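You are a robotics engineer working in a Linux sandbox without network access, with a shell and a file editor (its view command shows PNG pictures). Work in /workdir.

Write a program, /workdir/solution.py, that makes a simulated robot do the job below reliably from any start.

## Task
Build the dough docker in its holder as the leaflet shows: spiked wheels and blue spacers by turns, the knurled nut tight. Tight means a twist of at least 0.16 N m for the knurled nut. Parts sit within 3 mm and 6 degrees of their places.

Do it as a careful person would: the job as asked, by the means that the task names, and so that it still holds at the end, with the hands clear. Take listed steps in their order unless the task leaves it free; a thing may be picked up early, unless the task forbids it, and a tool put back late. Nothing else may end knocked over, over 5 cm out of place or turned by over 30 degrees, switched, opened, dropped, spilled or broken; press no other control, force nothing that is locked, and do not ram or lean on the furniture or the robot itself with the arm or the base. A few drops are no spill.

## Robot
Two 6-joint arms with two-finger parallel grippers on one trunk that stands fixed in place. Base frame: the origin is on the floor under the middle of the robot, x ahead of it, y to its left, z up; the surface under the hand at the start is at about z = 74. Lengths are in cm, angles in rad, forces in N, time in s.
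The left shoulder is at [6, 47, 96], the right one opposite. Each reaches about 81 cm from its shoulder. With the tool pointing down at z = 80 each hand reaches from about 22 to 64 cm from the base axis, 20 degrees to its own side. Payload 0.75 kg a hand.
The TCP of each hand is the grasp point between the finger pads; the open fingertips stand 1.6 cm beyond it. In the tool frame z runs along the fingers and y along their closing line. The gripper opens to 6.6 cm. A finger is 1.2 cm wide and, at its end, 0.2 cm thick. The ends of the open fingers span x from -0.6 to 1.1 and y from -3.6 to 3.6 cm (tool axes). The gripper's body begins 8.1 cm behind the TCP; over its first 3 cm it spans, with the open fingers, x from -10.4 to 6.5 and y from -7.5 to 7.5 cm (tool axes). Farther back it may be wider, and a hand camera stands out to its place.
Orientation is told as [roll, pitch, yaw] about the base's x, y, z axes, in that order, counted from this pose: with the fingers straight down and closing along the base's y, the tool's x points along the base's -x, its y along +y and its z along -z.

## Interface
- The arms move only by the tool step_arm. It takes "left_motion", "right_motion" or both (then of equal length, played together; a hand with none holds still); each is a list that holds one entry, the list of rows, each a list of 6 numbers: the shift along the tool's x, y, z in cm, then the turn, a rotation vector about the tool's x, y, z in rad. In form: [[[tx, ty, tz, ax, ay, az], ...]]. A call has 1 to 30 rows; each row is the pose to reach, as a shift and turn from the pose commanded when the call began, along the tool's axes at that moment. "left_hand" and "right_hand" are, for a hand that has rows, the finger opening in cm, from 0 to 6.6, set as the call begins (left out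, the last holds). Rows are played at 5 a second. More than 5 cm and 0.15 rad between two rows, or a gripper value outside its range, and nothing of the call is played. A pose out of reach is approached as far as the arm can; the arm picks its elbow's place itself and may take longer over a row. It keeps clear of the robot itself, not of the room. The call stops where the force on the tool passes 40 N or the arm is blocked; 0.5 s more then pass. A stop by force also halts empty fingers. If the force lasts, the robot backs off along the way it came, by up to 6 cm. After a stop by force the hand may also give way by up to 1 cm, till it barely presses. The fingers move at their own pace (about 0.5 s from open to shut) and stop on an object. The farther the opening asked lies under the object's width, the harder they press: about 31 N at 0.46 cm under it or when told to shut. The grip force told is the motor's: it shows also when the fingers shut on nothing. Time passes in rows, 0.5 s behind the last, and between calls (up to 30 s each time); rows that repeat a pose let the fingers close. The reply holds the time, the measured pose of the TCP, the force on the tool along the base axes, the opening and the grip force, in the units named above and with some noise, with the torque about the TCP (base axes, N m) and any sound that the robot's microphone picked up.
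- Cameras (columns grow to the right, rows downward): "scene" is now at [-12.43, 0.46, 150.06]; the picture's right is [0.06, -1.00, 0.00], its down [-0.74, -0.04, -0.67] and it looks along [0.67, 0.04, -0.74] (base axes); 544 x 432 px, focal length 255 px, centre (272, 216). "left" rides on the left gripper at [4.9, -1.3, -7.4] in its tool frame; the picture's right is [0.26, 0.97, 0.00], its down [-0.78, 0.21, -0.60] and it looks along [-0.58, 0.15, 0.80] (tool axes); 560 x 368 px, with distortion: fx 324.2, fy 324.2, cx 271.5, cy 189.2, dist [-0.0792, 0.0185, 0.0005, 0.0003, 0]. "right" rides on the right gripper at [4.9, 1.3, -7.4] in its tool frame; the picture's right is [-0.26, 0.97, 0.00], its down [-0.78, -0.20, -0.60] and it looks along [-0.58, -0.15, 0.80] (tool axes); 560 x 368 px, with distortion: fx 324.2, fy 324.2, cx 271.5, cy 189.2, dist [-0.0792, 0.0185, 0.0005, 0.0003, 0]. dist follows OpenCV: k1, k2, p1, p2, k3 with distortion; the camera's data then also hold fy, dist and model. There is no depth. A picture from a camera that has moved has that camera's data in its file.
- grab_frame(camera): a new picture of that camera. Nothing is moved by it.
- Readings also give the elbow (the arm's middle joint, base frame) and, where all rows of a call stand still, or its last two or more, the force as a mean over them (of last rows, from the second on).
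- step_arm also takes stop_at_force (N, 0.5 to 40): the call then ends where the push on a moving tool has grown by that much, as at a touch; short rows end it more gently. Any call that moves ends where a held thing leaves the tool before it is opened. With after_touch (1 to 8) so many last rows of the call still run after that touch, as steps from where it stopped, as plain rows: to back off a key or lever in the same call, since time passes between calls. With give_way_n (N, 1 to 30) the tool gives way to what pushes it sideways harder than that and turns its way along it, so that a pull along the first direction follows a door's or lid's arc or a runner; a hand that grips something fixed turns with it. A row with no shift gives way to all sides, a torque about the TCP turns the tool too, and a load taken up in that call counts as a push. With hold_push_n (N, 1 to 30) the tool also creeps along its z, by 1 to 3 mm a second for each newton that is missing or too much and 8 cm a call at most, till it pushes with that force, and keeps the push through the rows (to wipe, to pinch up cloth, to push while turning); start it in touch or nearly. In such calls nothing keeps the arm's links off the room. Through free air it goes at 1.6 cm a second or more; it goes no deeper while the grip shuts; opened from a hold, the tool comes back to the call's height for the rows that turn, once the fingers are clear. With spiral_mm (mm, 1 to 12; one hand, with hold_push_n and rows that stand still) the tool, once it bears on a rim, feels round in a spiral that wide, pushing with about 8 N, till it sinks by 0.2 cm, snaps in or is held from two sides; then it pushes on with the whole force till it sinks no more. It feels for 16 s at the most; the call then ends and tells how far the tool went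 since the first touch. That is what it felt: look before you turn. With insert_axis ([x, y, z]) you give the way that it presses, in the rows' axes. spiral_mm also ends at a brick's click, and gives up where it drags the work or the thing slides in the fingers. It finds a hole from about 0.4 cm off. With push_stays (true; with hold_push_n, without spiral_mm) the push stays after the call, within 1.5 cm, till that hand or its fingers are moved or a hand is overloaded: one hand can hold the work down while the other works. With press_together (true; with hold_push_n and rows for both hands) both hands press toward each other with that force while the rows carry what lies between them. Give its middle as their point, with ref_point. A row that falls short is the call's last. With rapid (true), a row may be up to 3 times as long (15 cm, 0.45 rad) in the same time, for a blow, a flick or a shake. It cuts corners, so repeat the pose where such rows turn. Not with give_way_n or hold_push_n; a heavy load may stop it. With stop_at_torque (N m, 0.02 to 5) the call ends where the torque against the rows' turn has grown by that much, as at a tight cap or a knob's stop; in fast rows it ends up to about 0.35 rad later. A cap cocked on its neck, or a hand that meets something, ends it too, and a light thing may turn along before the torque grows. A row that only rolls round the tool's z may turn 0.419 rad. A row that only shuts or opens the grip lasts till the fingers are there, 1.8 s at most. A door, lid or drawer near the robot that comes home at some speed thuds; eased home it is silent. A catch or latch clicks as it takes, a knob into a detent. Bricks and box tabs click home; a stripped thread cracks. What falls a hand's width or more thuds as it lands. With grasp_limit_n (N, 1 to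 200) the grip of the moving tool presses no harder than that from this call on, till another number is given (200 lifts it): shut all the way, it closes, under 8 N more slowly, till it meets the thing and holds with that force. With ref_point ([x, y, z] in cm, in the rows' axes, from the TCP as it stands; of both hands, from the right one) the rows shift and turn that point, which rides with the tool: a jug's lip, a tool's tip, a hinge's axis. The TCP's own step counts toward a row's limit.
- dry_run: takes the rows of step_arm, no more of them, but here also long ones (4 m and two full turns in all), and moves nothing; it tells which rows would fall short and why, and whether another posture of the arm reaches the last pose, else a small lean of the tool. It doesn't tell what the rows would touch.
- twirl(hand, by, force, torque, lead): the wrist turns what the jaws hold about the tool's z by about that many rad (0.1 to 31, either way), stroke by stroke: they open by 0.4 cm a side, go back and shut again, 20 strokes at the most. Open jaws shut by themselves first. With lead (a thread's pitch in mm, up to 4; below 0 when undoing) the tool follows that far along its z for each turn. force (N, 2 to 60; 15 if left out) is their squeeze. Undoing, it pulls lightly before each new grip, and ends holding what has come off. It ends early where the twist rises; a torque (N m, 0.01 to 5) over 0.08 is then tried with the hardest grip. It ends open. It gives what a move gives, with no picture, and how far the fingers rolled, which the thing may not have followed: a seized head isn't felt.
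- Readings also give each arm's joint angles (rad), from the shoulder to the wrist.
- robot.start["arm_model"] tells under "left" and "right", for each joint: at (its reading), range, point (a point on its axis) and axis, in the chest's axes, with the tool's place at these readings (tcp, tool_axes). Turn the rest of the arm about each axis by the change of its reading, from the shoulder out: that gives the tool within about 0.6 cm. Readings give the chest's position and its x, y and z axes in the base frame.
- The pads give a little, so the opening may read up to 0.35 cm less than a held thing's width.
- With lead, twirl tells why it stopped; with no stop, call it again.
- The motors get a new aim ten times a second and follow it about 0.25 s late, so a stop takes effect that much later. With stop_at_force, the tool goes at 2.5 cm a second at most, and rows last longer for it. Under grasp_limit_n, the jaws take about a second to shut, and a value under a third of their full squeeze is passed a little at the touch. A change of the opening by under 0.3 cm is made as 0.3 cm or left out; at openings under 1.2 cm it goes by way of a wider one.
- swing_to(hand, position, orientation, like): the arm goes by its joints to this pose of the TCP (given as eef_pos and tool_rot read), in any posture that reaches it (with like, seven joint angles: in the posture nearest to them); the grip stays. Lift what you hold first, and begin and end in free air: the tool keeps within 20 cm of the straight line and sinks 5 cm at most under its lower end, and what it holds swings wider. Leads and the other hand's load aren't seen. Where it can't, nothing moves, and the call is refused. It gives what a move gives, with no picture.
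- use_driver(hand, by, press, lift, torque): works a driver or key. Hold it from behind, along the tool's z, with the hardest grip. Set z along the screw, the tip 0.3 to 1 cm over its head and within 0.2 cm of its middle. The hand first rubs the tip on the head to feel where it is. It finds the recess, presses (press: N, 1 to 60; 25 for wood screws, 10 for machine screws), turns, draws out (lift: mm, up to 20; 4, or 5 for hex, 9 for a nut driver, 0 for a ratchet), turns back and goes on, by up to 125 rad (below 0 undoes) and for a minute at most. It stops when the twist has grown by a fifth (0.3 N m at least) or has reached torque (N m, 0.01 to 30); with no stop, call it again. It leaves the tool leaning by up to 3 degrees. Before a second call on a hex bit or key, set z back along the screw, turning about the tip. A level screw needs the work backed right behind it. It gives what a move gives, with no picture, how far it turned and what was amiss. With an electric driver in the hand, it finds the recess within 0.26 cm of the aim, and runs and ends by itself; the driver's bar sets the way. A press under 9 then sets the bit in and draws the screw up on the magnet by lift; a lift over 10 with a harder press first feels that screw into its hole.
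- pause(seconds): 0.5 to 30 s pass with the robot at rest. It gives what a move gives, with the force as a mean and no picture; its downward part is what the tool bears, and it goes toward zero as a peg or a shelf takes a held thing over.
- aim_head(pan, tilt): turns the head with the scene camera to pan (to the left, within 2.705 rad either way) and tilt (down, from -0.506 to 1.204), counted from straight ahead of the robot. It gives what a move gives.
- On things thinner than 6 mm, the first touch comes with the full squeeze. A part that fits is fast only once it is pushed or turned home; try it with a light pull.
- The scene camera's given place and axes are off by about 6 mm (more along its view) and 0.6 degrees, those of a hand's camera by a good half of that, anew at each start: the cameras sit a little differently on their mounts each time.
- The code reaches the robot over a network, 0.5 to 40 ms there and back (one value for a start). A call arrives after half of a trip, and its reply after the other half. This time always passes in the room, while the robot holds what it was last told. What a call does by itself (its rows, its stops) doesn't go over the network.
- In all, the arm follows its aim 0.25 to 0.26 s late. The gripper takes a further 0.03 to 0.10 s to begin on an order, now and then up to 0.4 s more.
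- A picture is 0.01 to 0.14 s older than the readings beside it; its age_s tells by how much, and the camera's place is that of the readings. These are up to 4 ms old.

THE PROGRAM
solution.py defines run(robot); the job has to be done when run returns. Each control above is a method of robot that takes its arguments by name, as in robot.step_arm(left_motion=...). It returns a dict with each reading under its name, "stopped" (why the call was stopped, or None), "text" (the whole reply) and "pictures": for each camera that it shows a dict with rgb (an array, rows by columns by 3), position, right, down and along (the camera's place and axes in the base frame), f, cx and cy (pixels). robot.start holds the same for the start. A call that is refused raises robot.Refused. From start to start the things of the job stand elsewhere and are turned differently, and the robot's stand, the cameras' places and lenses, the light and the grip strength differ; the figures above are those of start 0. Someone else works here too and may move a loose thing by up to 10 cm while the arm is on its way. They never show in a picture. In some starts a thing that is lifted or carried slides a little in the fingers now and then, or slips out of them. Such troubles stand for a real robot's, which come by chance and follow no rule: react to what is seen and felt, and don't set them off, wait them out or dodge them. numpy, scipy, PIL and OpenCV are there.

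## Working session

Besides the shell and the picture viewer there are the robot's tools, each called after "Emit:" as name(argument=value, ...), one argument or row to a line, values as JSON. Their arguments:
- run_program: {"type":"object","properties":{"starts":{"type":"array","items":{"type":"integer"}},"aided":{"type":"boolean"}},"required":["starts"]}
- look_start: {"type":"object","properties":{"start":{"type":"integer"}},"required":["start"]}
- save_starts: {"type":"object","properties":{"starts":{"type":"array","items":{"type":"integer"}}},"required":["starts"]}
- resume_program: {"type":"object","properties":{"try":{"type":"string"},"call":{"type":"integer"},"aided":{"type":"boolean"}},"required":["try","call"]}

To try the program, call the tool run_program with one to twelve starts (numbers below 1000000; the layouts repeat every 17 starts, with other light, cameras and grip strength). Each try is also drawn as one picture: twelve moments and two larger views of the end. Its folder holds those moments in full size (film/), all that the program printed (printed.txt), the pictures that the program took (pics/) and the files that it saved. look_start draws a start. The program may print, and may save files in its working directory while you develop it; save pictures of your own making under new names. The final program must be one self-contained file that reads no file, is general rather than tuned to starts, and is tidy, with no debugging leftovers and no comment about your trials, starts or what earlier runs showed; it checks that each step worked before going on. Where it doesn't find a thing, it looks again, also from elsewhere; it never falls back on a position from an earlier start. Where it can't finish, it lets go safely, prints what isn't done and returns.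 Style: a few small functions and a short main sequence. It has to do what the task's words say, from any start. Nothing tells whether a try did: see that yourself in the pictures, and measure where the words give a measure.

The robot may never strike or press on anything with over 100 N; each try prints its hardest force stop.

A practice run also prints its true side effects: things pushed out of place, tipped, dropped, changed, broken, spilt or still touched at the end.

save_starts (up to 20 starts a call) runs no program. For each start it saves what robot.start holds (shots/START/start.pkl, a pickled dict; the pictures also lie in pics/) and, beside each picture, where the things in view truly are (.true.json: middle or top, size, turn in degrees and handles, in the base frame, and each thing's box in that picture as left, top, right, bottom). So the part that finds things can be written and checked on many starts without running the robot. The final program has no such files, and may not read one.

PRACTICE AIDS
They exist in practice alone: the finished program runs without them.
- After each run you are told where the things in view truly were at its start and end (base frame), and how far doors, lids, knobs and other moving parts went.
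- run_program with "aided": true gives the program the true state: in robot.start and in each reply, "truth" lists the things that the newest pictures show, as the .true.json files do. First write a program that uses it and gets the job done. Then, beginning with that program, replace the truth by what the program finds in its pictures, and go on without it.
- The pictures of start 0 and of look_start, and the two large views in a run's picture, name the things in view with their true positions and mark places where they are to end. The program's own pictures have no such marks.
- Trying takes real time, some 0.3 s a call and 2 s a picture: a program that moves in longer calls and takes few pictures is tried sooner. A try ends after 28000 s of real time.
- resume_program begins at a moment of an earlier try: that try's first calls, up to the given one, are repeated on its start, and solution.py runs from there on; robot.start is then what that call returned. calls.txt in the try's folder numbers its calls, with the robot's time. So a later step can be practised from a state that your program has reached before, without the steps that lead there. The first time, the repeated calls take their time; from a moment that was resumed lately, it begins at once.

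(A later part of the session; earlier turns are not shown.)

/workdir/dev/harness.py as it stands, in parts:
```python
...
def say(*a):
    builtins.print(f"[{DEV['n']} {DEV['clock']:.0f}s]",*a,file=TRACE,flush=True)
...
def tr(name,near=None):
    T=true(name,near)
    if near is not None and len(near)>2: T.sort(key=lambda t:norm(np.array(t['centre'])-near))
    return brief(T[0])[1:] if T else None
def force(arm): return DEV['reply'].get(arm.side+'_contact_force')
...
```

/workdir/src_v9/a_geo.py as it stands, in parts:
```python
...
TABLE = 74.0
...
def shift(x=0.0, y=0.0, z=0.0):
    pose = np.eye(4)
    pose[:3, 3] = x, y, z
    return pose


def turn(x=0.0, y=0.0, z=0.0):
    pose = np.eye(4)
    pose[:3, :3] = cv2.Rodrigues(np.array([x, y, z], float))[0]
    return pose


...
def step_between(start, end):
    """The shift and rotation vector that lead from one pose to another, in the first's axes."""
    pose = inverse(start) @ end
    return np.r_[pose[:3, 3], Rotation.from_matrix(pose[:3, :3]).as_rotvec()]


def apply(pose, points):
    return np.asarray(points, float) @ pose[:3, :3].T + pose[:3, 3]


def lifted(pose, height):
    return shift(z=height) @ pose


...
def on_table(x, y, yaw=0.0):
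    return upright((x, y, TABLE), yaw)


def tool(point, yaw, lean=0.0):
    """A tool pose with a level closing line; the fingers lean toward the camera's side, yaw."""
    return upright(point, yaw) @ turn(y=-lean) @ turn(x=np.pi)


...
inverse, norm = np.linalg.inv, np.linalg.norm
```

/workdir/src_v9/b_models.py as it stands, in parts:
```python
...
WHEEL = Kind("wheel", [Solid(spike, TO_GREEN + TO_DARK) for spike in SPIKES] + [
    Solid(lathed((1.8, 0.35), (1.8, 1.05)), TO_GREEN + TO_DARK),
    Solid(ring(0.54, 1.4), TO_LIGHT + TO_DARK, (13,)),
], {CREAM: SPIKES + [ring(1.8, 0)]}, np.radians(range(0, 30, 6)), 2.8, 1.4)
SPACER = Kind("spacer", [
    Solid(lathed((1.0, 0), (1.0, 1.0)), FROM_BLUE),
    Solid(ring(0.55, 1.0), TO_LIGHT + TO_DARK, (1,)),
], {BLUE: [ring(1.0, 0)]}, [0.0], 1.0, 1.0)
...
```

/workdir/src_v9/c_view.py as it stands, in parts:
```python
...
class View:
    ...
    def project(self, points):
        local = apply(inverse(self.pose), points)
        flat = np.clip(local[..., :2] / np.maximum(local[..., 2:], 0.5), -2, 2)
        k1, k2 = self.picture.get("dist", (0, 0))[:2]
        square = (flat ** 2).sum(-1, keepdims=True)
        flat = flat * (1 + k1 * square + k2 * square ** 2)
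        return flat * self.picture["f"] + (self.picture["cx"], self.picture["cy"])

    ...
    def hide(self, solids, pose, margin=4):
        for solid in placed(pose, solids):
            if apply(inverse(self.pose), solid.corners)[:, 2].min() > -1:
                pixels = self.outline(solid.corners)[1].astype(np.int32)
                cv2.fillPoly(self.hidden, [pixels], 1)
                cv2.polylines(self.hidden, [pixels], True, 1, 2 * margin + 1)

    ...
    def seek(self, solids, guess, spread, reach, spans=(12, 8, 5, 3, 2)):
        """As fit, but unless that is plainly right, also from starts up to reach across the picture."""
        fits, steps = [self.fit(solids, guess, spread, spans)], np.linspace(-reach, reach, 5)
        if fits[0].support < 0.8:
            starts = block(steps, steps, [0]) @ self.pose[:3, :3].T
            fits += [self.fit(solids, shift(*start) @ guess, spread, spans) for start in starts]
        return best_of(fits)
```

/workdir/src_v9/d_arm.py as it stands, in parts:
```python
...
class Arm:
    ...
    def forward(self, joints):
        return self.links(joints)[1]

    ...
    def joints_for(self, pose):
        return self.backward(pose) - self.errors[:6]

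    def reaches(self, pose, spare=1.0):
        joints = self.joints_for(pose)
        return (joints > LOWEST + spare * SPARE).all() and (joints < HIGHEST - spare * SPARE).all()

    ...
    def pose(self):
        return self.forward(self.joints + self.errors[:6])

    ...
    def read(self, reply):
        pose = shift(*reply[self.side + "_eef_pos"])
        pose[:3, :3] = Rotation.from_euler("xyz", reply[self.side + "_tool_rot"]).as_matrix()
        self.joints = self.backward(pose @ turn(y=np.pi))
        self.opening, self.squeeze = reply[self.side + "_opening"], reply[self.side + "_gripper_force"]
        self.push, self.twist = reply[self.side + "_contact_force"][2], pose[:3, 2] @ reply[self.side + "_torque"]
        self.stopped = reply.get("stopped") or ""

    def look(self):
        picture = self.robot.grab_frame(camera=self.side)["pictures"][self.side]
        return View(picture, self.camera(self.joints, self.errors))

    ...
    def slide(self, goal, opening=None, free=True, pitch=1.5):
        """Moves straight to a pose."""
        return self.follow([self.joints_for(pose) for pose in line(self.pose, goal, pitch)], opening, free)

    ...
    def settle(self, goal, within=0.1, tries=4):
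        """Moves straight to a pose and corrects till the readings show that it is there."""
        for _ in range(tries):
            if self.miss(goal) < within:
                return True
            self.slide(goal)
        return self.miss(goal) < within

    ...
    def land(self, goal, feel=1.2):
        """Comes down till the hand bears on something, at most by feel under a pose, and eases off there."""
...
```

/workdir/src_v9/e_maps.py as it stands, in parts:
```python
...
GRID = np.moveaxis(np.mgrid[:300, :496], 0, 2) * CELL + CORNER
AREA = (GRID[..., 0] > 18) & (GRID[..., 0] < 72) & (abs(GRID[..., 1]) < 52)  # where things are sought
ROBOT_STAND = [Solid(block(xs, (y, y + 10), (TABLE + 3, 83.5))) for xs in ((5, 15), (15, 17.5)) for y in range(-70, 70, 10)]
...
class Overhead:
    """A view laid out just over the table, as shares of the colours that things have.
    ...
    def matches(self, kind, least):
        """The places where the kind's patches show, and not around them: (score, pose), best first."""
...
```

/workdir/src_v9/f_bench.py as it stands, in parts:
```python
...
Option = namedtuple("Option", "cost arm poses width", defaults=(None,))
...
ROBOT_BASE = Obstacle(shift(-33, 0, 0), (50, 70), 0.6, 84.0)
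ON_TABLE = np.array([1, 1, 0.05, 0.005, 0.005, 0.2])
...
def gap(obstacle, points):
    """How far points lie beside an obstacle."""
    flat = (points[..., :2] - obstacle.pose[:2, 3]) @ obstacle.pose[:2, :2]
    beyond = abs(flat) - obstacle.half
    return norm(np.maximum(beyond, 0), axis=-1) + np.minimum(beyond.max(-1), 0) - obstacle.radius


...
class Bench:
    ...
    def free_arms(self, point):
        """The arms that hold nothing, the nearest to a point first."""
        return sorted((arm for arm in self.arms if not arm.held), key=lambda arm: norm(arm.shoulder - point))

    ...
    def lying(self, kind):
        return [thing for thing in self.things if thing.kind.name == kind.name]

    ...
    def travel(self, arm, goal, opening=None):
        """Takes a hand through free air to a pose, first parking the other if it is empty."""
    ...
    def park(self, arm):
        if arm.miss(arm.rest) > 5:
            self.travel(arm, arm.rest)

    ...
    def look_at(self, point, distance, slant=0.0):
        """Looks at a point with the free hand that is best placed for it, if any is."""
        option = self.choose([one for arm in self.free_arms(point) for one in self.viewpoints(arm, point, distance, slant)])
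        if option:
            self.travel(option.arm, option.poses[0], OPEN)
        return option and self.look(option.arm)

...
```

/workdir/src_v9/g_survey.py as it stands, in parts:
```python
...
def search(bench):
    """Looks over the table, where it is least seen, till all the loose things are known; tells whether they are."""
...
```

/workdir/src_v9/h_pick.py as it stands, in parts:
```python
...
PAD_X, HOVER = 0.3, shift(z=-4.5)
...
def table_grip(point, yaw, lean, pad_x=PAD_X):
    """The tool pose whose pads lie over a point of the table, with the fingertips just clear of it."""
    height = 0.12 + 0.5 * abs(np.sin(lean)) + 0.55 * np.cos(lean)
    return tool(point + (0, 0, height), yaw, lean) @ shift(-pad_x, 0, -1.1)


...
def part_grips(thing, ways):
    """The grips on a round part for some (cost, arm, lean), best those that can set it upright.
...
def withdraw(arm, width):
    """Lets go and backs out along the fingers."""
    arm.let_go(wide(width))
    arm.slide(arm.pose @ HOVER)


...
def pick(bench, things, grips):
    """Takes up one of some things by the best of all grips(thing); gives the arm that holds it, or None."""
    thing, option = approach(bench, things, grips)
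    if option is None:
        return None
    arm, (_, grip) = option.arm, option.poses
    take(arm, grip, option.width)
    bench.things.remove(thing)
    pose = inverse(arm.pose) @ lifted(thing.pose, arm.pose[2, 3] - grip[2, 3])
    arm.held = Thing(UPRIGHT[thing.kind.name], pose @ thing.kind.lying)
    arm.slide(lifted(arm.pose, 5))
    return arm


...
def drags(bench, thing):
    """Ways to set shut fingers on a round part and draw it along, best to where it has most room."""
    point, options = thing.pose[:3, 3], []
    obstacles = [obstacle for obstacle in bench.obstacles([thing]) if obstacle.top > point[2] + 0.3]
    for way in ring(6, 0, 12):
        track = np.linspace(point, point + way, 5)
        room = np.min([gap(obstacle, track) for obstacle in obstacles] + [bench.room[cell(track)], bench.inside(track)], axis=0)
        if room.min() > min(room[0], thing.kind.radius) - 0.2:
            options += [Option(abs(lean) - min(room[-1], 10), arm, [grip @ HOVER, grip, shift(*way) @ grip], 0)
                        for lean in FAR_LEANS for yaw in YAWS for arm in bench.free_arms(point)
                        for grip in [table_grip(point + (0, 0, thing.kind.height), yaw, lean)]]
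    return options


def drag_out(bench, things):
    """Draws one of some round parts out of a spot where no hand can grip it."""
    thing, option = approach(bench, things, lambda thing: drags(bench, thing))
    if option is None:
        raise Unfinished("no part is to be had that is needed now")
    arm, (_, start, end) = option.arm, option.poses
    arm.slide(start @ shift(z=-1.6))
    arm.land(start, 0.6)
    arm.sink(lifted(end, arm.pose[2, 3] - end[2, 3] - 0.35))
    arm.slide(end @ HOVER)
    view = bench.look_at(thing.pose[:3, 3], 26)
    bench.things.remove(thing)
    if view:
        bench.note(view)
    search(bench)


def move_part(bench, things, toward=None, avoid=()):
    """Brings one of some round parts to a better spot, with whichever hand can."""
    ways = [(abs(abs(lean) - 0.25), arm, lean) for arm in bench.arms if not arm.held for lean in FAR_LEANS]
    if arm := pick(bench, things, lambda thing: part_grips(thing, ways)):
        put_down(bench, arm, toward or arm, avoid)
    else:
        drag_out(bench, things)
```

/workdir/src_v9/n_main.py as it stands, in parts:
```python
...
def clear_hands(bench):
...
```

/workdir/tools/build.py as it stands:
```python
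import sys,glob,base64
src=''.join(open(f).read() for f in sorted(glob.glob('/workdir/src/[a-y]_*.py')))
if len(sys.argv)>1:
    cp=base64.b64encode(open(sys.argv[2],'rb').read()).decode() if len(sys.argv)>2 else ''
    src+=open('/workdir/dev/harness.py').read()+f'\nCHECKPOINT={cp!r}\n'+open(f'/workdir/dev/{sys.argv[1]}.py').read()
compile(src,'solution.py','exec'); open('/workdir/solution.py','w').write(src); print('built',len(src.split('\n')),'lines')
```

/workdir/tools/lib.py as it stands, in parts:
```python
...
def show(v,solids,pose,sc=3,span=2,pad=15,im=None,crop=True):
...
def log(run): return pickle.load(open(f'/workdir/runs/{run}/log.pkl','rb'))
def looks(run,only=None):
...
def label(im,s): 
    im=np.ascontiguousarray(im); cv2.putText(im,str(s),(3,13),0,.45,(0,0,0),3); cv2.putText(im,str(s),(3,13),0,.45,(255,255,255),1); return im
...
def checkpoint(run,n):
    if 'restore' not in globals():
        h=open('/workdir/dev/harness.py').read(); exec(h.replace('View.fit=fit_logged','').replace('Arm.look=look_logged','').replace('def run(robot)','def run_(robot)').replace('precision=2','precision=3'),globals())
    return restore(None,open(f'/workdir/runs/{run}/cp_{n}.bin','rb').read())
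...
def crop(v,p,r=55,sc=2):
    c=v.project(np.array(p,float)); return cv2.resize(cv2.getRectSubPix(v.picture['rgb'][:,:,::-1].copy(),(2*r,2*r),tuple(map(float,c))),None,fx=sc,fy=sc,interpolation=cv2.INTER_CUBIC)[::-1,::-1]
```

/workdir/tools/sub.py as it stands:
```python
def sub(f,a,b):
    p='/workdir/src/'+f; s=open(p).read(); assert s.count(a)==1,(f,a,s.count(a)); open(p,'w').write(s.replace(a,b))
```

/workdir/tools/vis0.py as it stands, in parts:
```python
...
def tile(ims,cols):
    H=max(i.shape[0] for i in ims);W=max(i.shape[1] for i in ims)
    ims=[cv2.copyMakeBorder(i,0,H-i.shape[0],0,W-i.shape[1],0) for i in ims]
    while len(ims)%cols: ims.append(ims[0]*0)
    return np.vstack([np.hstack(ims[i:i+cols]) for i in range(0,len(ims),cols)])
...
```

View /workdir/v/a.png

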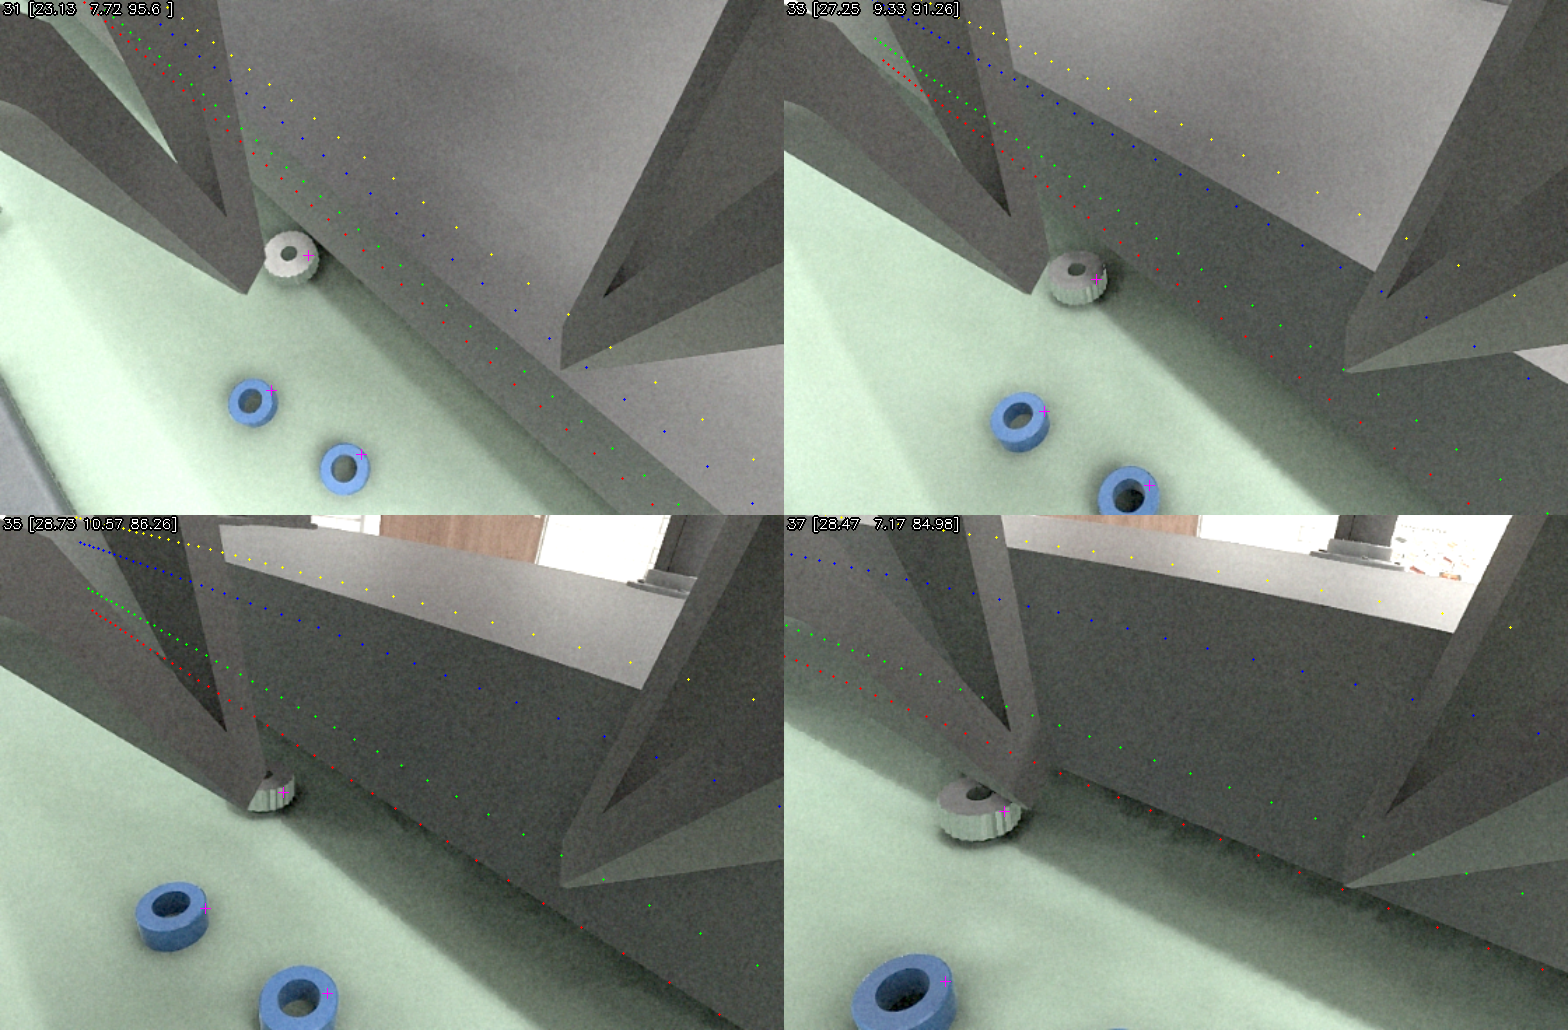

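```bash
cd /workdir; grep -h "!!" runs/*/trace.txt | sed 's/^\[[^]]*\]//; s/[0-9.]\+/N/g' | cut -c1-200 | sort | uniq -c | sort -rn | head -20; cat > dev/edge.py <<'E'
def experiment(b):
    for a in b.arms: b.park(a)
    a=b.left
    for name,rot,op in (('cam low',tool((0,0,0),0,-0.9),0),('cam low',tool((0,0,0),0,-0.9),3.8),('cam low .6',tool((0,0,0),0,-0.6),0),('cam high',tool((0,0,0),np.pi,0.6),0),('side',turn(y=0.85)@tool((0,0,0),np.pi/2,0),0),('side2',turn(y=0.85)@tool((0,0,0),-np.pi/2,0),0)):
        at=lambda x,z=74.9: shift(x,32,z)@rot@shift(-0.3,0,-1.65)
        if not a.reaches(at(18),0.5): say(name,'not in reach'); continue
        b.travel(a,at(20.5,77),op); a.settle(at(20,75.1))
        lim=None
        for x in np.arange(19.5,15,-0.25):
            goal=a.forward(a.joints_for(at(x)))
            r=b.robot.dry_run(left_motion=[[step_between(a.aim,goal).tolist()]])
            if 'fall short' in r['text']: break
        say(name,op,'limit',x,'read frame',apply(goal,(0.3,0,1.65)),r['text'][:260].replace('\n',' | '))
        if name=='cam low' and op==0:
            for x in np.arange(19,16.9,-0.5):
                ok=a.slide(at(x,75.1)); say(x,ok,apply(a.pose,(0.3,0,1.65)),force(a),DEV['reply']['text'][:300].replace('\n',' | '))
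                if not ok or abs(force(a)[0])>8: break
            a.look()
        a.slide(at(22,78))
    b.park(a)
E
python3 tools/build.py edge runs/054_start1005/cp_28.bin
```

```text
     63    !! step_arm stopped in row N (left hand): the torque grew by the amount asked; the commanded pose is now the measured one []
     50    !! step_arm stopped in row N (left hand): the held thing left the tool; the commanded pose is now the measured one []
     20    !! step_arm stopped in row N (right hand): the held thing left the tool; the commanded pose is now the measured one []
     11    !! step_arm None ["left hand out of reach, approached as far as the arm can: row N (row N: the arm would meet the robot's body; short by N cm and N rad)"]
      6    !! step_arm None ["right hand out of reach, approached as far as the arm can: row N (row N: the arm would meet the robot's body; short by N cm and N rad)"]
      1    !! step_arm stopped in row N (right hand): the torque grew by the amount asked; the commanded pose is now the measured one []
built 1944 lines
```

Emit:
resume_program(
  try="054_start1005",
  call=28,
  aided=true,
)

```text
start 1005: the program ran to its end; ended at 118 s after 95 calls; force stops 0; side effects: none; picture: runs/056_start1005/film.png
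truly, at the start (base frame, cm): docker holder middle [38.0, 1.0, 79.4], turned -90.0 degrees; docker frame middle [38.9, -25.7, 75.3], turned -72.0 degrees; spiked wheel middle [22.1, 18.2, 74.7], turned -170.0 degrees; wheel spacer middle [28.5, 18.0, 74.5], turned -95.0 degrees; spiked wheel middle [22.9, 39.4, 74.7], turned 151.0 degrees; wheel spacer middle [26.4, 10.2, 74.5], turned -72.0 degrees; spiked wheel middle [35.4, 20.7, 74.7], turned 63.0 degrees; wheel spacer middle [24.6, -0.4, 74.5], turned 15.0 degrees; spiked wheel middle [53.1, 35.1, 74.7], turned -101.0 degrees; wheel spacer middle [23.5, 4.6, 74.5], turned -17.0 degrees; spiked wheel middle [48.3, 15.5, 74.7], turned -60.0 degrees; leaflet middle [66.0, 4.4, 87.3], turned -98.0 degrees
truly, at the end (base frame, cm): docker holder middle [38.0, 1.0, 79.4], turned -90.0 degrees; docker frame middle [38.9, -25.7, 75.3], turned -72.0 degrees; spiked wheel middle [22.1, 18.2, 74.7], turned -170.0 degrees; wheel spacer middle [28.5, 18.0, 74.5], turned -95.0 degrees; spiked wheel middle [22.9, 39.4, 74.7], turned 151.0 degrees; wheel spacer middle [26.4, 10.2, 74.5], turned -72.0 degrees; spiked wheel middle [35.4, 20.7, 74.7], turned 63.0 degrees; wheel spacer middle [24.6, -0.4, 74.5], turned 15.0 degrees; spiked wheel middle [53.1, 35.1, 74.7], turned -101.0 degrees; wheel spacer middle [23.5, 4.6, 74.5], turned -17.0 degrees; spiked wheel middle [48.3, 15.5, 74.7], turned -60.0 degrees
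setbacks 0
```

```bash
cd /workdir; cat runs/056_start1005/trace.txt | cut -c1-420
```

```text
[34 75s]   settle True [-0.03 -0.   -0.08]
[44 75s] cam low 0 limit 17.25 read frame [16.61 31.35 75.6 ] left hand would fall short: row 1 (row 1: the arm would meet the robot's body; short by 0.4 cm and 0.0 rad; no clear posture reaches the last pose from here)
[45 76s] 19.0 True [19.09 31.91 75.18] [2.4, -0.9, -1.4] clock: 76.0 | left_eef_pos: [19.6, 31.34, 77.11] | left_tool_rot: [-0.002, -0.941, -3.063] | left_contact_force: [2.4, -0.9, -1.4] | left_torque: [0.02, 0.03, 0.01] | left_opening: 0.0 | left_gripper_force: 20.1 | left_joint angles: [0.452, 0.623, 0.0, 2.155, 0.442, 1.264, -2.951] | left_elbow: [26.1, 37.2, 116.9] | 
[46 77s] 18.5 True [18.43 32.07 75.05] [2.2, -0.1, -1.6] clock: 76.9 | left_eef_pos: [18.93, 31.5, 76.98] | left_tool_rot: [0.0, -0.934, -3.07] | left_contact_force: [2.2, -0.1, -1.6] | left_torque: [0.03, 0.03, 0.01] | left_opening: 0.0 | left_gripper_force: 20.9 | left_joint angles: [0.461, 0.613, 0.0, 2.183, 0.445, 1.239, -2.958] | left_elbow: [25.8, 37.21, 117.09] | ri
[47 78s] 18.0 True [18.27 32.   75.03] [1.4, -0.6, -2.1] clock: 77.8 | left_eef_pos: [18.76, 31.43, 76.96] | left_tool_rot: [0.0, -0.928, -3.07] | left_contact_force: [1.4, -0.6, -2.1] | left_torque: [0.0, 0.02, -0.07] | left_opening: 0.0 | left_gripper_force: 20.4 | left_joint angles: [0.466, 0.607, 0.0, 2.19, 0.45, 1.229, -2.96] | left_elbow: [25.7, 37.11, 117.2] | right
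[48 78s]   !! step_arm None ["left hand out of reach, approached as far as the arm can: row 1 (row 1: the arm would meet the robot's body; short by 0.8 cm and 0.0 rad)"]
[48 78s] 17.5 False [18.26 32.   75.05] [2.6, -1.0, -2.6] clock: 78.5 | left_eef_pos: [18.75, 31.43, 76.98] | left_tool_rot: [0.001, -0.927, -3.07] | left_contact_force: [2.6, -1.0, -2.6] | left_torque: [-0.02, 0.0, -0.02] | left_opening: 0.0 | left_gripper_force: 20.3 | left_joint angles: [0.466, 0.607, 0.0, 2.192, 0.45, 1.229, -2.958] | left_elbow: [25.7, 37.11, 117.2] | 
[52 82s]   settle True [0.05 0.04 0.02]
[62 82s] cam low 3.8 limit 17.25 read frame [16.61 31.35 75.6 ] left hand would fall short: row 1 (row 1: the arm would meet the robot's body; short by 0.4 cm and 0.0 rad; no clear posture reaches the last pose from here)
[68 89s]   settle False [ 0.   -0.04 -0.1 ]
[76 89s] cam low .6 0 limit 17.75 read frame [16.91 31.63 75.41] left hand would fall short: row 1 (row 1: the arm would meet the robot's body; short by 0.3 cm and 0.0 rad; no clear posture reaches the last pose from here)
[81 98s]   settle True [-0.01 -0.02 -0.  ]
[90 98s] cam high 0 limit 17.5 read frame [16.68 31.59 75.43] left hand would fall short: row 1 (row 1: the arm would meet the robot's body; short by 0.6 cm and 0.0 rad; no clear posture reaches the last pose from here)
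[94 105s]   settle True [-0.03  0.   -0.01]
[106 105s] side 0 limit 16.75 read frame [16.07 31.38 75.59] left hand would fall short: row 1 (row 1: the arm would meet the robot's body; short by 0.6 cm and 0.0 rad; no clear posture reaches the last pose from here)
[109 112s]   settle True [-0.02  0.01  0.03]
[121 112s] side2 0 limit 16.75 read frame [16.11 31.37 75.58] left hand would fall short: row 1 (row 1: the arm would meet the robot's body; short by 0.4 cm and 0.0 rad; no clear posture reaches the last pose from here)
[123 118s] end; real 55 cpu 1
```

```bash
cd /workdir; grep -E "^\[(36[0-9]|37[0-9]|38[0-9]|39[0-9]) " runs/051_start137/trace.txt | cut -c1-200 | head -20; cat > tools/t77.py <<'E'
from lib import *
V=looks('051_start137'); ims=[]
for n,v in V.items():
    if n<360: continue
    T=[t for t in v.truth if 'spacer' in t['name'] and t['centre'][0]<18]
    if not T or norm(v.pose[:3,3]-T[0]['centre'])>22: continue
    v.hide(ROBOT_STAND,np.eye(4))
    f=v.seek(SPACER.solids,on_table(*T[0]['centre'][:2]),[0.6,0.6,0.2,0.005,0.005,0.1],1.0,(8,5,3,2))
    im=cv2.resize(np.uint8(np.clip(255*(v.picture['rgb'][:,:,::-1]/140.)**0.7,0,255)),None,fx=3,fy=3,interpolation=cv2.INTER_CUBIC)
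    im[cv2.resize(v.hidden,None,fx=3,fy=3)>0]//=2
    im=show(v,SPACER.solids,f.pose,pad=40,im=im)
    print(n,v.pose[:3,3],f.support,f.pose[:3,3]); ims.append(label(cv2.resize(im,(400,400)),n))
cv2.imwrite('/workdir/v/a.png',tile(ims[:8],4))
E
cd tools; python3 t77.py
```

```text
[360 538s]     sink 0.07 [0.   0.08 0.07] [0.2, -0.3, 1.7] 
[364 543s]   tops_stack True ([37.2, 1.6, 86.5], 165.0, 0) ([35.4, 10.4, 83.2], 101.0, 0)
[364 543s] == mark put on wheel 4
[367 550s] SETBACK the spacer is not where it was @ attempt>thread_part>fetch>pick>approach>measure
[369 554s]   locate_holder [35.38  9.04] 101.4 true ([35.7, 9.0, 79.4], 101.0, 0)
[371 559s]   learn_from_holder True {13: 1.0}
[371 559s]   calibrate left [35.41  8.96] 101.4 true ([35.7, 9.0, 79.4], 101.0, 0)
367 [22.42 -2.02 87.72] 0.8695652173913043 [16.94 -6.61 74.01]
```

View /workdir/v/a.png

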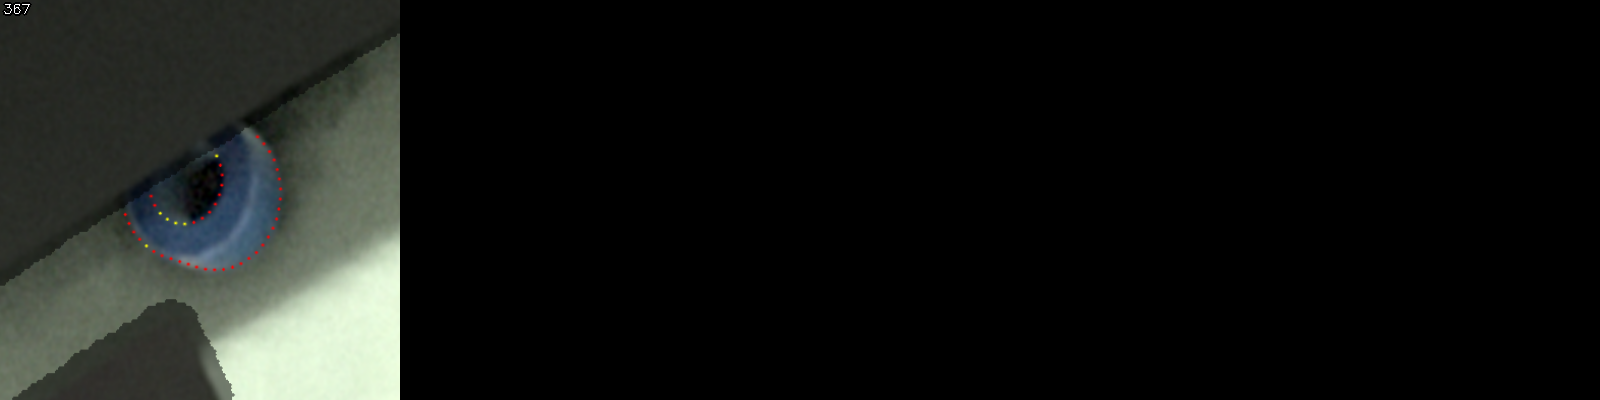

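```bash
cd /workdir/tools; cat see2.py | head -30; python3 - <<'E'
from lib import *
for run,ns in (('054_start1005',(31,350,359)),('054_start1000',(120,))):
    L=log(run)
    for n in ns:
        F=[e for e in L if e[0]=='fit' and e[1]==n]
        best={}
        for e in F:
            k=(e[9],len(e[5])); 
            if e[8]>best.get(k,(0,))[0]: best[k]=(round(float(e[8]),2),e[7][:3,3],step_between(e[6],e[7]))
        print(run,n,best)
E
python3 see2.py 054_start1005 31,38,350,359 refit,enter,aim_at_tip 1.4 2
```

```text
# see2.py run n1,n2,.. callers scale cols [x0 y0 x1 y1]
import sys
exec(open('/workdir/tools/lib.py').read())
run=sys.argv[1]; ns=[int(x) for x in sys.argv[2].split(',')]; who=sys.argv[3].split(',') if sys.argv[3] else None; sc=float(sys.argv[4]); cols=int(sys.argv[5]); box=[int(int(x)*sc) for x in sys.argv[6:10]]
L=log(run); V=looks(run,ns); ims=[]
for n,v in V.items():
    im=cv2.resize(v.picture['rgb'][:,:,::-1],None,fx=sc,fy=sc,interpolation=cv2.INTER_CUBIC); best={}
    for e in L:
        if e[0]=='fit' and e[1]==n and (who is None or e[9] in who):
            key=(e[9],len(e[5]),tuple(np.round(e[7][:2,3]/6)) if e[9]=='note' else 0)
            if key not in best or e[8]>=best[key][8]: best[key]=e
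    txt=[]
    for key,e in best.items():
        v.pose=e[3]; v.hidden=np.frombuffer(zlib.decompress(e[4]),np.uint8).reshape(v.hidden.shape)
        if key[0]!='note' or e[8]>.3: show(v,[Solid(*s) for s in e[5]],e[7],sc,im=im,crop=False)
        if key[0]!='note': txt.append(f'{key[0][:9]} {e[8]:.2f}')
    if box: im=im[box[1]:box[3],box[0]:box[2]]
    ims.append(label(im[::-1,::-1],f'{n} {v.side} '+' '.join(txt)))
cv2.imwrite('/workdir/v/a.png',tile(ims,cols))
054_start1005 31 {('refit', 8): (0.29, array([ 41.75, -35.93,  74.14]), array([-0.8 ,  0.57, -0.16,  0.  ,  0.  ,  0.01]))}
054_start1005 350 {('aim_at_tip', 2): (0.44, array([43.28, 10.04, 94.06]), array([-0.07, -0.03, -0.35,  0.01, -0.03, -0.01]))}
054_start1005 359 {('aim_at_tip', 2): (0.34, array([40.32, 13.73, 94.5 ]), array([-0.05, -0.01, -0.13, -0.  , -0.01,  0.02]))}
054_start1000 120 {('enter', 8): (0.42, array([ 30.38, -38.17,  74.  ]), array([ 0.21,  0.01, -0.  , -0.  ,  0.  ,  0.02])), ('enter', 2): (0.27, array([ 32.21, -37.31,  74.  ]), array([-0.04, -0.31, -0.  , -0.  , -0.  , -0.04])), ('refit', 8): (0.21, array([ 29.28, -39.6 ,  74.18]), array([-0.38, -0.2 , -0.18, -0.  ,  0.  ,  0.  ]))}
```

View /workdir/v/a.png

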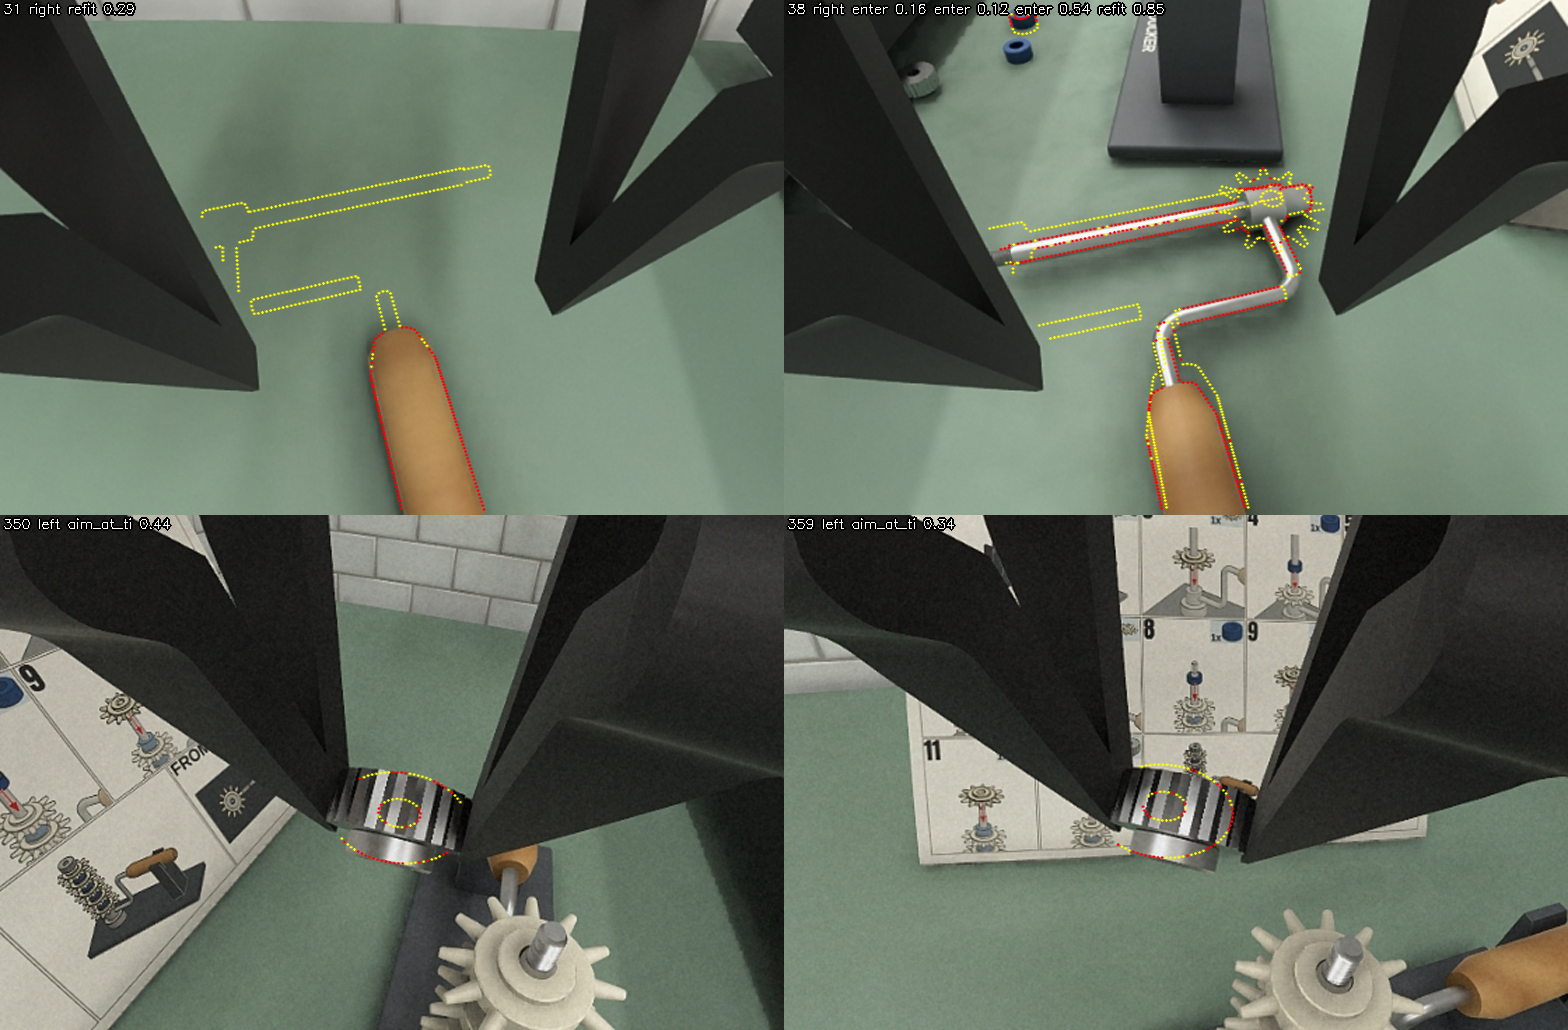

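```bash
cd /workdir; cat > /tmp/e.py <<'E'
exec(open('/workdir/tools/sub.py').read())
sub('h_pick.py','''    """Ways to set shut fingers on a round part and draw it along, best to where it has most room."""
    point, options = thing.pose[:3, 3], []
''','''    """Ways to set shut fingers on a round part's middle or leading edge and draw it to where it has more room."""
    kind, point, options = thing.kind, thing.pose[:3, 3], []
    edge = (min(kind.radius, 1.7) - 0.25) * (kind.height < 2 * kind.radius)
''')
sub('h_pick.py','''        if room.min() > min(room[0], thing.kind.radius) - 0.2:
            options += [Option(abs(lean) - min(room[-1], 10), arm, [grip @ HOVER, grip, shift(*way) @ grip], 0)
                        for lean in FAR_LEANS for yaw in YAWS for arm in bench.free_arms(point)
                        for grip in [table_grip(point + (0, 0, thing.kind.height), yaw, lean)]]
''','''        if room.min() > min(room[0], kind.radius) - 0.2:
            options += [Option(abs(lean) + ahead - min(room[-1], 10), arm, [grip @ HOVER, grip, shift(*way) @ grip], 0)
                        for lean in FAR_LEANS for yaw in YAWS for arm in bench.free_arms(point) for ahead in (0, edge)
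                        for grip in [table_grip(point + ahead * way / norm(way) + (0, 0, kind.height), yaw, lean)]]
''')
sub('h_pick.py','arm.land(start, 0.6)','arm.land(start, 0.9)')
sub('h_pick.py','''    arm.slide(lifted(arm.pose, 5))
    return arm
''','''    if (under := thing.kind.radius + 0.6 - gap(ROBOT_BASE, thing.pose[:3, 3])) > 0:
        arm.slide(shift(under, 0, 0.2) @ arm.pose)
    arm.slide(lifted(arm.pose, 5))
    return arm
''')
sub('e_maps.py','(GRID[..., 0] > 18)','(GRID[..., 0] > 16.5)')
E
python3 /tmp/e.py; cat > dev/edge.py <<'E'
def shove(b,kind,x,y):
    a=b.left if y>0 else b.right
    ways=[(0,a,-0.6)]
    assert pick(b,b.lying(kind),lambda t:part_grips(t,ways))
    g=table_grip(np.array([22.5,y,TABLE]),0,-0.6)
    b.travel(a,lifted(g,5)); a.land(g); withdraw(a,a.opening); a.grip(0)
    r=kind.radius if kind is not WHEEL else 2.3
    p=lambda x,z=0.25: table_grip(np.array([x+r+0.5,y,TABLE+z]),0,-0.6)
    a.slide(p(24,3)); a.slide(p(24)); a.slide(p(x),pitch=0.7); a.settle(p(x)); a.slide(p(x+4,3)); a.look()
    say('SHOVED',kind.name,tr(kind.name,(x,y)))
def experiment(b):
    for kind,x,y in CASES:
        shove(b,kind,x,y)
        for a in b.arms: b.park(a)
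        b.seen[:]=False
        for k in range(4):
            try:
                if not search(b): break
                t=min(b.lying(kind),key=lambda t:norm(t.pose[:2,3]-(x,y))); say('KNOWN',t.pose[:2,3])
                if t.pose[0,3]>22: break
                move_part(b,[t])
            except Unfinished as e: say('FAILED',e)
        b.look_at(np.array([22,y,TABLE]),25,0.5); say('RESULT',kind.name,tr(kind.name,(x,y)))
    clear_hands(b)
CASES=[(SPACER,18.0,30),(WHEEL,17.5,31),(SPACER,17.6,31),(WHEEL,18.8,31),(WHEEL,17.0,31)]
E
python3 tools/build.py edge runs/054_start1005/cp_28.bin
```

```text
built 1952 lines
```

Emit:
resume_program(
  try="054_start1005",
  call=28,
  aided=true,
)

```text
start 1005: the program ran to its end; ended at 1723 s after 848 calls; force stops 0; side effects: dk wheel2 on the floor; dk spacer3 on the floor; picture: runs/057_start1005/film.png
truly, at the start (base frame, cm): docker holder middle [38.0, 1.0, 79.4], turned -90.0 degrees; docker frame middle [38.9, -25.7, 75.3], turned -72.0 degrees; spiked wheel middle [22.1, 18.2, 74.7], turned -170.0 degrees; wheel spacer middle [28.5, 18.0, 74.5], turned -95.0 degrees; spiked wheel middle [22.9, 39.4, 74.7], turned 151.0 degrees; wheel spacer middle [26.4, 10.2, 74.5], turned -72.0 degrees; spiked wheel middle [35.4, 20.7, 74.7], turned 63.0 degrees; wheel spacer middle [24.6, -0.4, 74.5], turned 15.0 degrees; spiked wheel middle [53.1, 35.1, 74.7], turned -101.0 degrees; wheel spacer middle [23.5, 4.6, 74.5], turned -17.0 degrees; spiked wheel middle [48.3, 15.5, 74.7], turned -60.0 degrees; leaflet middle [66.0, 4.4, 87.3], turned -98.0 degrees
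truly, at the end (base frame, cm): docker holder middle [38.0, 1.0, 79.4], turned -90.0 degrees; docker frame middle [38.9, -25.7, 75.3], turned -72.0 degrees; spiked wheel middle [17.1, 30.2, 75.0], turned -158.0 degrees; wheel spacer middle [28.5, 18.0, 74.5], turned -95.0 degrees; spiked wheel middle [22.9, 39.4, 74.7], turned 151.0 degrees; wheel spacer middle [26.4, 10.2, 74.5], turned -72.0 degrees; wheel spacer middle [14.8, 34.4, 74.5], turned -92.0 degrees; spiked wheel middle [53.1, 35.1, 74.7], turned -101.0 degrees
setbacks 0
```

```bash
cd /workdir; cat runs/057_start1005/trace.txt | grep -v -E "shut_on|settle" | cut -c1-220
```

```text
[30 69s]   measure left lean -0.59 spacer 0 {2: 1.0, 14: 0.15} [24.48  4.44 74.13] moved 0.1 true ([23.5, 4.6, 74.5], -17.0, 0)
[35 75s]   land [ 0.01 -0.07  0.2 ] [-0.7, -0.3, -0.8] [(2.2, 1.4), (1.07, 0.6), (0.02, 1.1), (-0.03, 7.7)]
[42 86s]   land [-0.13  0.06  0.05] [0.1, -0.5, -0.3] [(5.18, 1.6), (0.12, 0.9), (0.02, 7.4), (0.0, 14.5)]
[52 98s] SHOVED spacer ([16.8, 30.0, 74.5], -68.0, 0)
[79 152s]   search True {'wheel': 5, 'spacer': 4, 'nut': 1, 'frame': 1}
[79 152s] KNOWN [18. 30.]
[81 155s] FAILED the spacer is not where it was
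[115 223s]   search True {'wheel': 5, 'frame': 1, 'spacer': 4, 'nut': 1}
[115 223s] KNOWN [18. 30.]
[117 227s]   measure left lean -0.6 spacer 0 {2: 0.83, 14: 0.17} [17.68 30.11 74.04] moved 0.0 true ([16.8, 30.0, 74.5], -68.0, 0)
[119 230s]   !! step_arm None ["left hand out of reach, approached as far as the arm can: row 1 (row 1: the arm would meet the robot's body; short by 0.5 cm and 0.0 rad)"]
[120 231s]   !! step_arm None ["left hand out of reach, approached as far as the arm can: row 1 (row 1: the arm would meet the robot's body; short by 0.7 cm and 0.0 rad)"]
[120 231s]   land [0.99 0.32 1.48] [1.6, 0.3, 1.9] [(0.01, 1.0), (0.01, 1.2)]
[121 233s]     sink -0.16 [-0.41 -0.04 -0.16] [-1.7, 0.3, 1.8] 
[124 236s]   search True {'wheel': 5, 'frame': 1, 'spacer': 4, 'nut': 1}
[124 236s]   search True {'wheel': 5, 'frame': 1, 'spacer': 4, 'nut': 1}
[124 236s] KNOWN [18. 30.]
[126 240s]   measure left lean -0.59 spacer 0 {2: 0.77, 14: 0.16} [17.58 30.12 74.01] moved 0.0 true ([16.8, 30.0, 74.5], -68.0, 0)
[128 244s]   !! step_arm None ["left hand out of reach, approached as far as the arm can: row 1 (row 1: the arm would meet the robot's body; short by 0.6 cm and 0.0 rad)"]
[129 244s]   !! step_arm None ["left hand out of reach, approached as far as the arm can: row 1 (row 1: the arm would meet the robot's body; short by 0.8 cm and 0.0 rad)"]
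[129 244s]   land [1.11 0.31 1.61] [0.2, 0.1, 1.6] [(0.0, 1.7), (0.0, 0.6)]
[130 247s]     sink -0.15 [-0.65 -0.16 -0.15] [-1.6, 1.0, 0.6] 
[133 250s]   search True {'wheel': 5, 'frame': 1, 'spacer': 4, 'nut': 1}
[133 250s]   search True {'wheel': 5, 'frame': 1, 'spacer': 4, 'nut': 1}
[133 250s] KNOWN [18. 30.]
[135 253s]   measure left lean -0.6 spacer 0 {2: 0.79, 14: 0.18} [17.82 30.15 74.2 ] moved 0.0 true ([16.8, 30.0, 74.5], -68.0, 0)
[137 257s]   !! step_arm None ["left hand out of reach, approached as far as the arm can: row 1 (row 1: the arm would meet the robot's body; short by 0.5 cm and 0.0 rad)"]
[138 257s]   !! step_arm None ["left hand out of reach, approached as far as the arm can: row 1 (row 1: the arm would meet the robot's body; short by 0.6 cm and 0.0 rad)"]
[138 257s]   land [0.89 0.41 1.44] [0.4, -0.1, 1.7] [(0.01, 0.3), (0.0, 1.3)]
[139 260s]     sink -0.37 [-0.56 -0.17 -0.37] [-2.2, 0.1, 1.2] 
[142 263s]   search True {'wheel': 5, 'frame': 1, 'spacer': 4, 'nut': 1}
[144 265s] RESULT spacer ([16.8, 30.0, 74.5], -68.0, 0)
[146 267s]   measure left lean -0.6 wheel 0 {14: 0.87, 2: 1.0} [36.4  20.89 74.18] moved 0.0 true ([35.4, 20.7, 74.7], 63.0, 0)
[152 274s]   land [-0.09  0.06 -0.03] [-2.0, 1.3, 2.8] [(1.39, 1.4), (0.25, 1.2), (0.0, 2.6), (0.0, 9.4)]
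[159 284s]   land [-0.11  0.04  0.08] [-0.2, 0.1, -1.4] [(5.11, -1.5), (0.39, 0.0), (0.11, 0.7), (-0.02, 9.6)]
[169 298s] SHOVED wheel ([16.8, 31.1, 74.7], 13.0, 0)
[319 617s]   search False {'spacer': 4, 'wheel': 4, 'frame': 1, 'nut': 1}
[322 625s] RESULT wheel ([16.8, 31.1, 74.7], 13.0, 0)
[324 630s]   measure left lean -0.59 spacer 0 {2: 1.0, 14: 0.15} [25.54 -0.6  74.17] moved 0.0 true ([24.6, -0.4, 74.5], 15.0, 0)
[330 637s]   land [ 0.03 -0.07  0.21] [1.1, -1.6, -1.7] [(1.0, 1.4), (0.14, 0.6), (-0.05, 2.5), (-0.06, 6.3)]
[337 647s]   land [-0.04  0.09  0.12] [-0.2, 0.1, 0.0] [(5.01, -0.8), (0.35, 0.5), (0.14, 1.6), (-0.09, 7.0)]
[346 659s] SHOVED spacer ([19.3, 32.4, 74.5], -46.0, 0)
[500 996s]   search False {'spacer': 4, 'frame': 1, 'wheel': 4, 'nut': 1}
[503 1002s] RESULT spacer ([19.3, 32.4, 74.5], -46.0, 0)
[505 1006s]   measure left lean -0.58 wheel 0 {14: 0.83, 2: 0} [49.22 15.75 74.16] moved 0.1 true ([48.3, 15.5, 74.7], -60.0, 0)
[511 1013s]   land [ 0.1  -0.04  0.  ] [2.0, -2.2, 0.0] [(1.32, 2.4), (0.21, 1.1), (0.02, 4.4), (0.0, 4.5)]
[518 1028s]   land [-0.02  0.01  0.3 ] [1.6, -1.4, -2.7] [(5.1, -1.8), (0.3, 1.6), (-0.01, 5.1), (-0.04, 14.3)]
[527 1039s] SHOVED wheel ([18.0, 31.2, 74.9], 99.0, 12)
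[680 1350s]   search False {'spacer': 4, 'frame': 1, 'wheel': 4, 'nut': 1}
[682 1354s] RESULT wheel ([18.0, 31.2, 74.9], 99.0, 12)
[684 1355s]   measure left lean -0.6 wheel 0 {14: 0.89, 2: 0.22} [23.01 18.26 74.18] moved 0.1 true ([22.1, 18.2, 74.7], -170.0, 0)
[691 1363s]   land [-0.03  0.1   0.02] [1.3, -1.3, 0.1] [(0.25, 0.4), (0.01, 0.1), (-0.04, 7.4), (-0.03, 14.8)]
[698 1373s]   land [-0.12  0.06  0.44] [0.1, -1.1, -2.9] [(4.38, -0.9), (0.37, 6.1), (-0.02, 2.0), (-0.05, 9.4)]
[710 1388s] SHOVED wheel ([17.1, 30.2, 75.0], -158.0, 18)
[872 1711s]   search False {'spacer': 4, 'wheel': 3, 'frame': 1, 'nut': 1}
[875 1720s] RESULT wheel ([17.1, 30.2, 75.0], -158.0, 18)
[876 1723s] end; real 1966 cpu 260
```

```bash
cd /workdir; cat > tools/t78.py <<'E'
from lib import *
run='057_start1005'
V=looks(run,set(range(170,323))); ims=[]
b=checkpoint('054_start1005',28)
for n,v in V.items():
    p=np.array([17.7,31.1,74.7]); px=v.project(p)
    if not(20<px[0]<540 and 20<px[1]<350) or apply(inverse(v.pose),p)[2]<3: continue
    o=Overhead(v); M=[(round(float(s),2),q[:2,3]) for s,q in o.matches(WHEEL,0.15) if norm(q[:2,3]-p[:2])<4]
    f=v.seek(WHEEL.solids,on_table(*p[:2],0.23),ON_TABLE,1.0,(5,3,2))
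    print(n,v.pose[:3,3],M,round(f.support,2))
    im=v.picture['rgb'][:,:,::-1].copy(); im[v.hidden>0]=im[v.hidden>0]//2+np.uint8((40,0,40)); v.picture['rgb']=im[:,:,::-1]
    ims.append(label(crop(v,p,70,2),n))
cv2.imwrite('/workdir/v/a.png',tile(ims[:15],5))
E
cd tools; python3 t78.py
```

```text
180 [ 24.871  20.83  103.724] [(0.26, array([19.75, 31.25]))] 0.81
190 [ 25.382  37.859 103.796] [] 0.87
206 [ 24.147  46.228 103.599] [] 1.0
216 [ 23.907   9.171 102.36 ] [] 0.0
218 [ 24.704  22.938 102.247] [] 0.86
220 [ 36.743   4.173 103.145] [] 0.0
222 [ 24.509  34.128 102.303] [] 0.75
230 [ 24.208  42.53  102.249] [] 0.0
246 [24.951 22.136 99.369] [(0.31, array([18.25, 31.5 ]))] 0.84
262 [23.092 34.882 99.715] [(0.19, array([18.5, 31. ]))] 0.78
278 [22.734  9.571 98.384] [] 0.58
290 [23.706 19.942 98.571] [] 0.73
304 [23.152 35.112 98.521] [] 0.82
309 [23.958 -3.812 98.835] [] 0.0
312 [23.418 42.823 98.633] [] 0.0
322 [32.361 36.858 95.526] [(0.45, array([18.  , 31.25]))] 0.83
```

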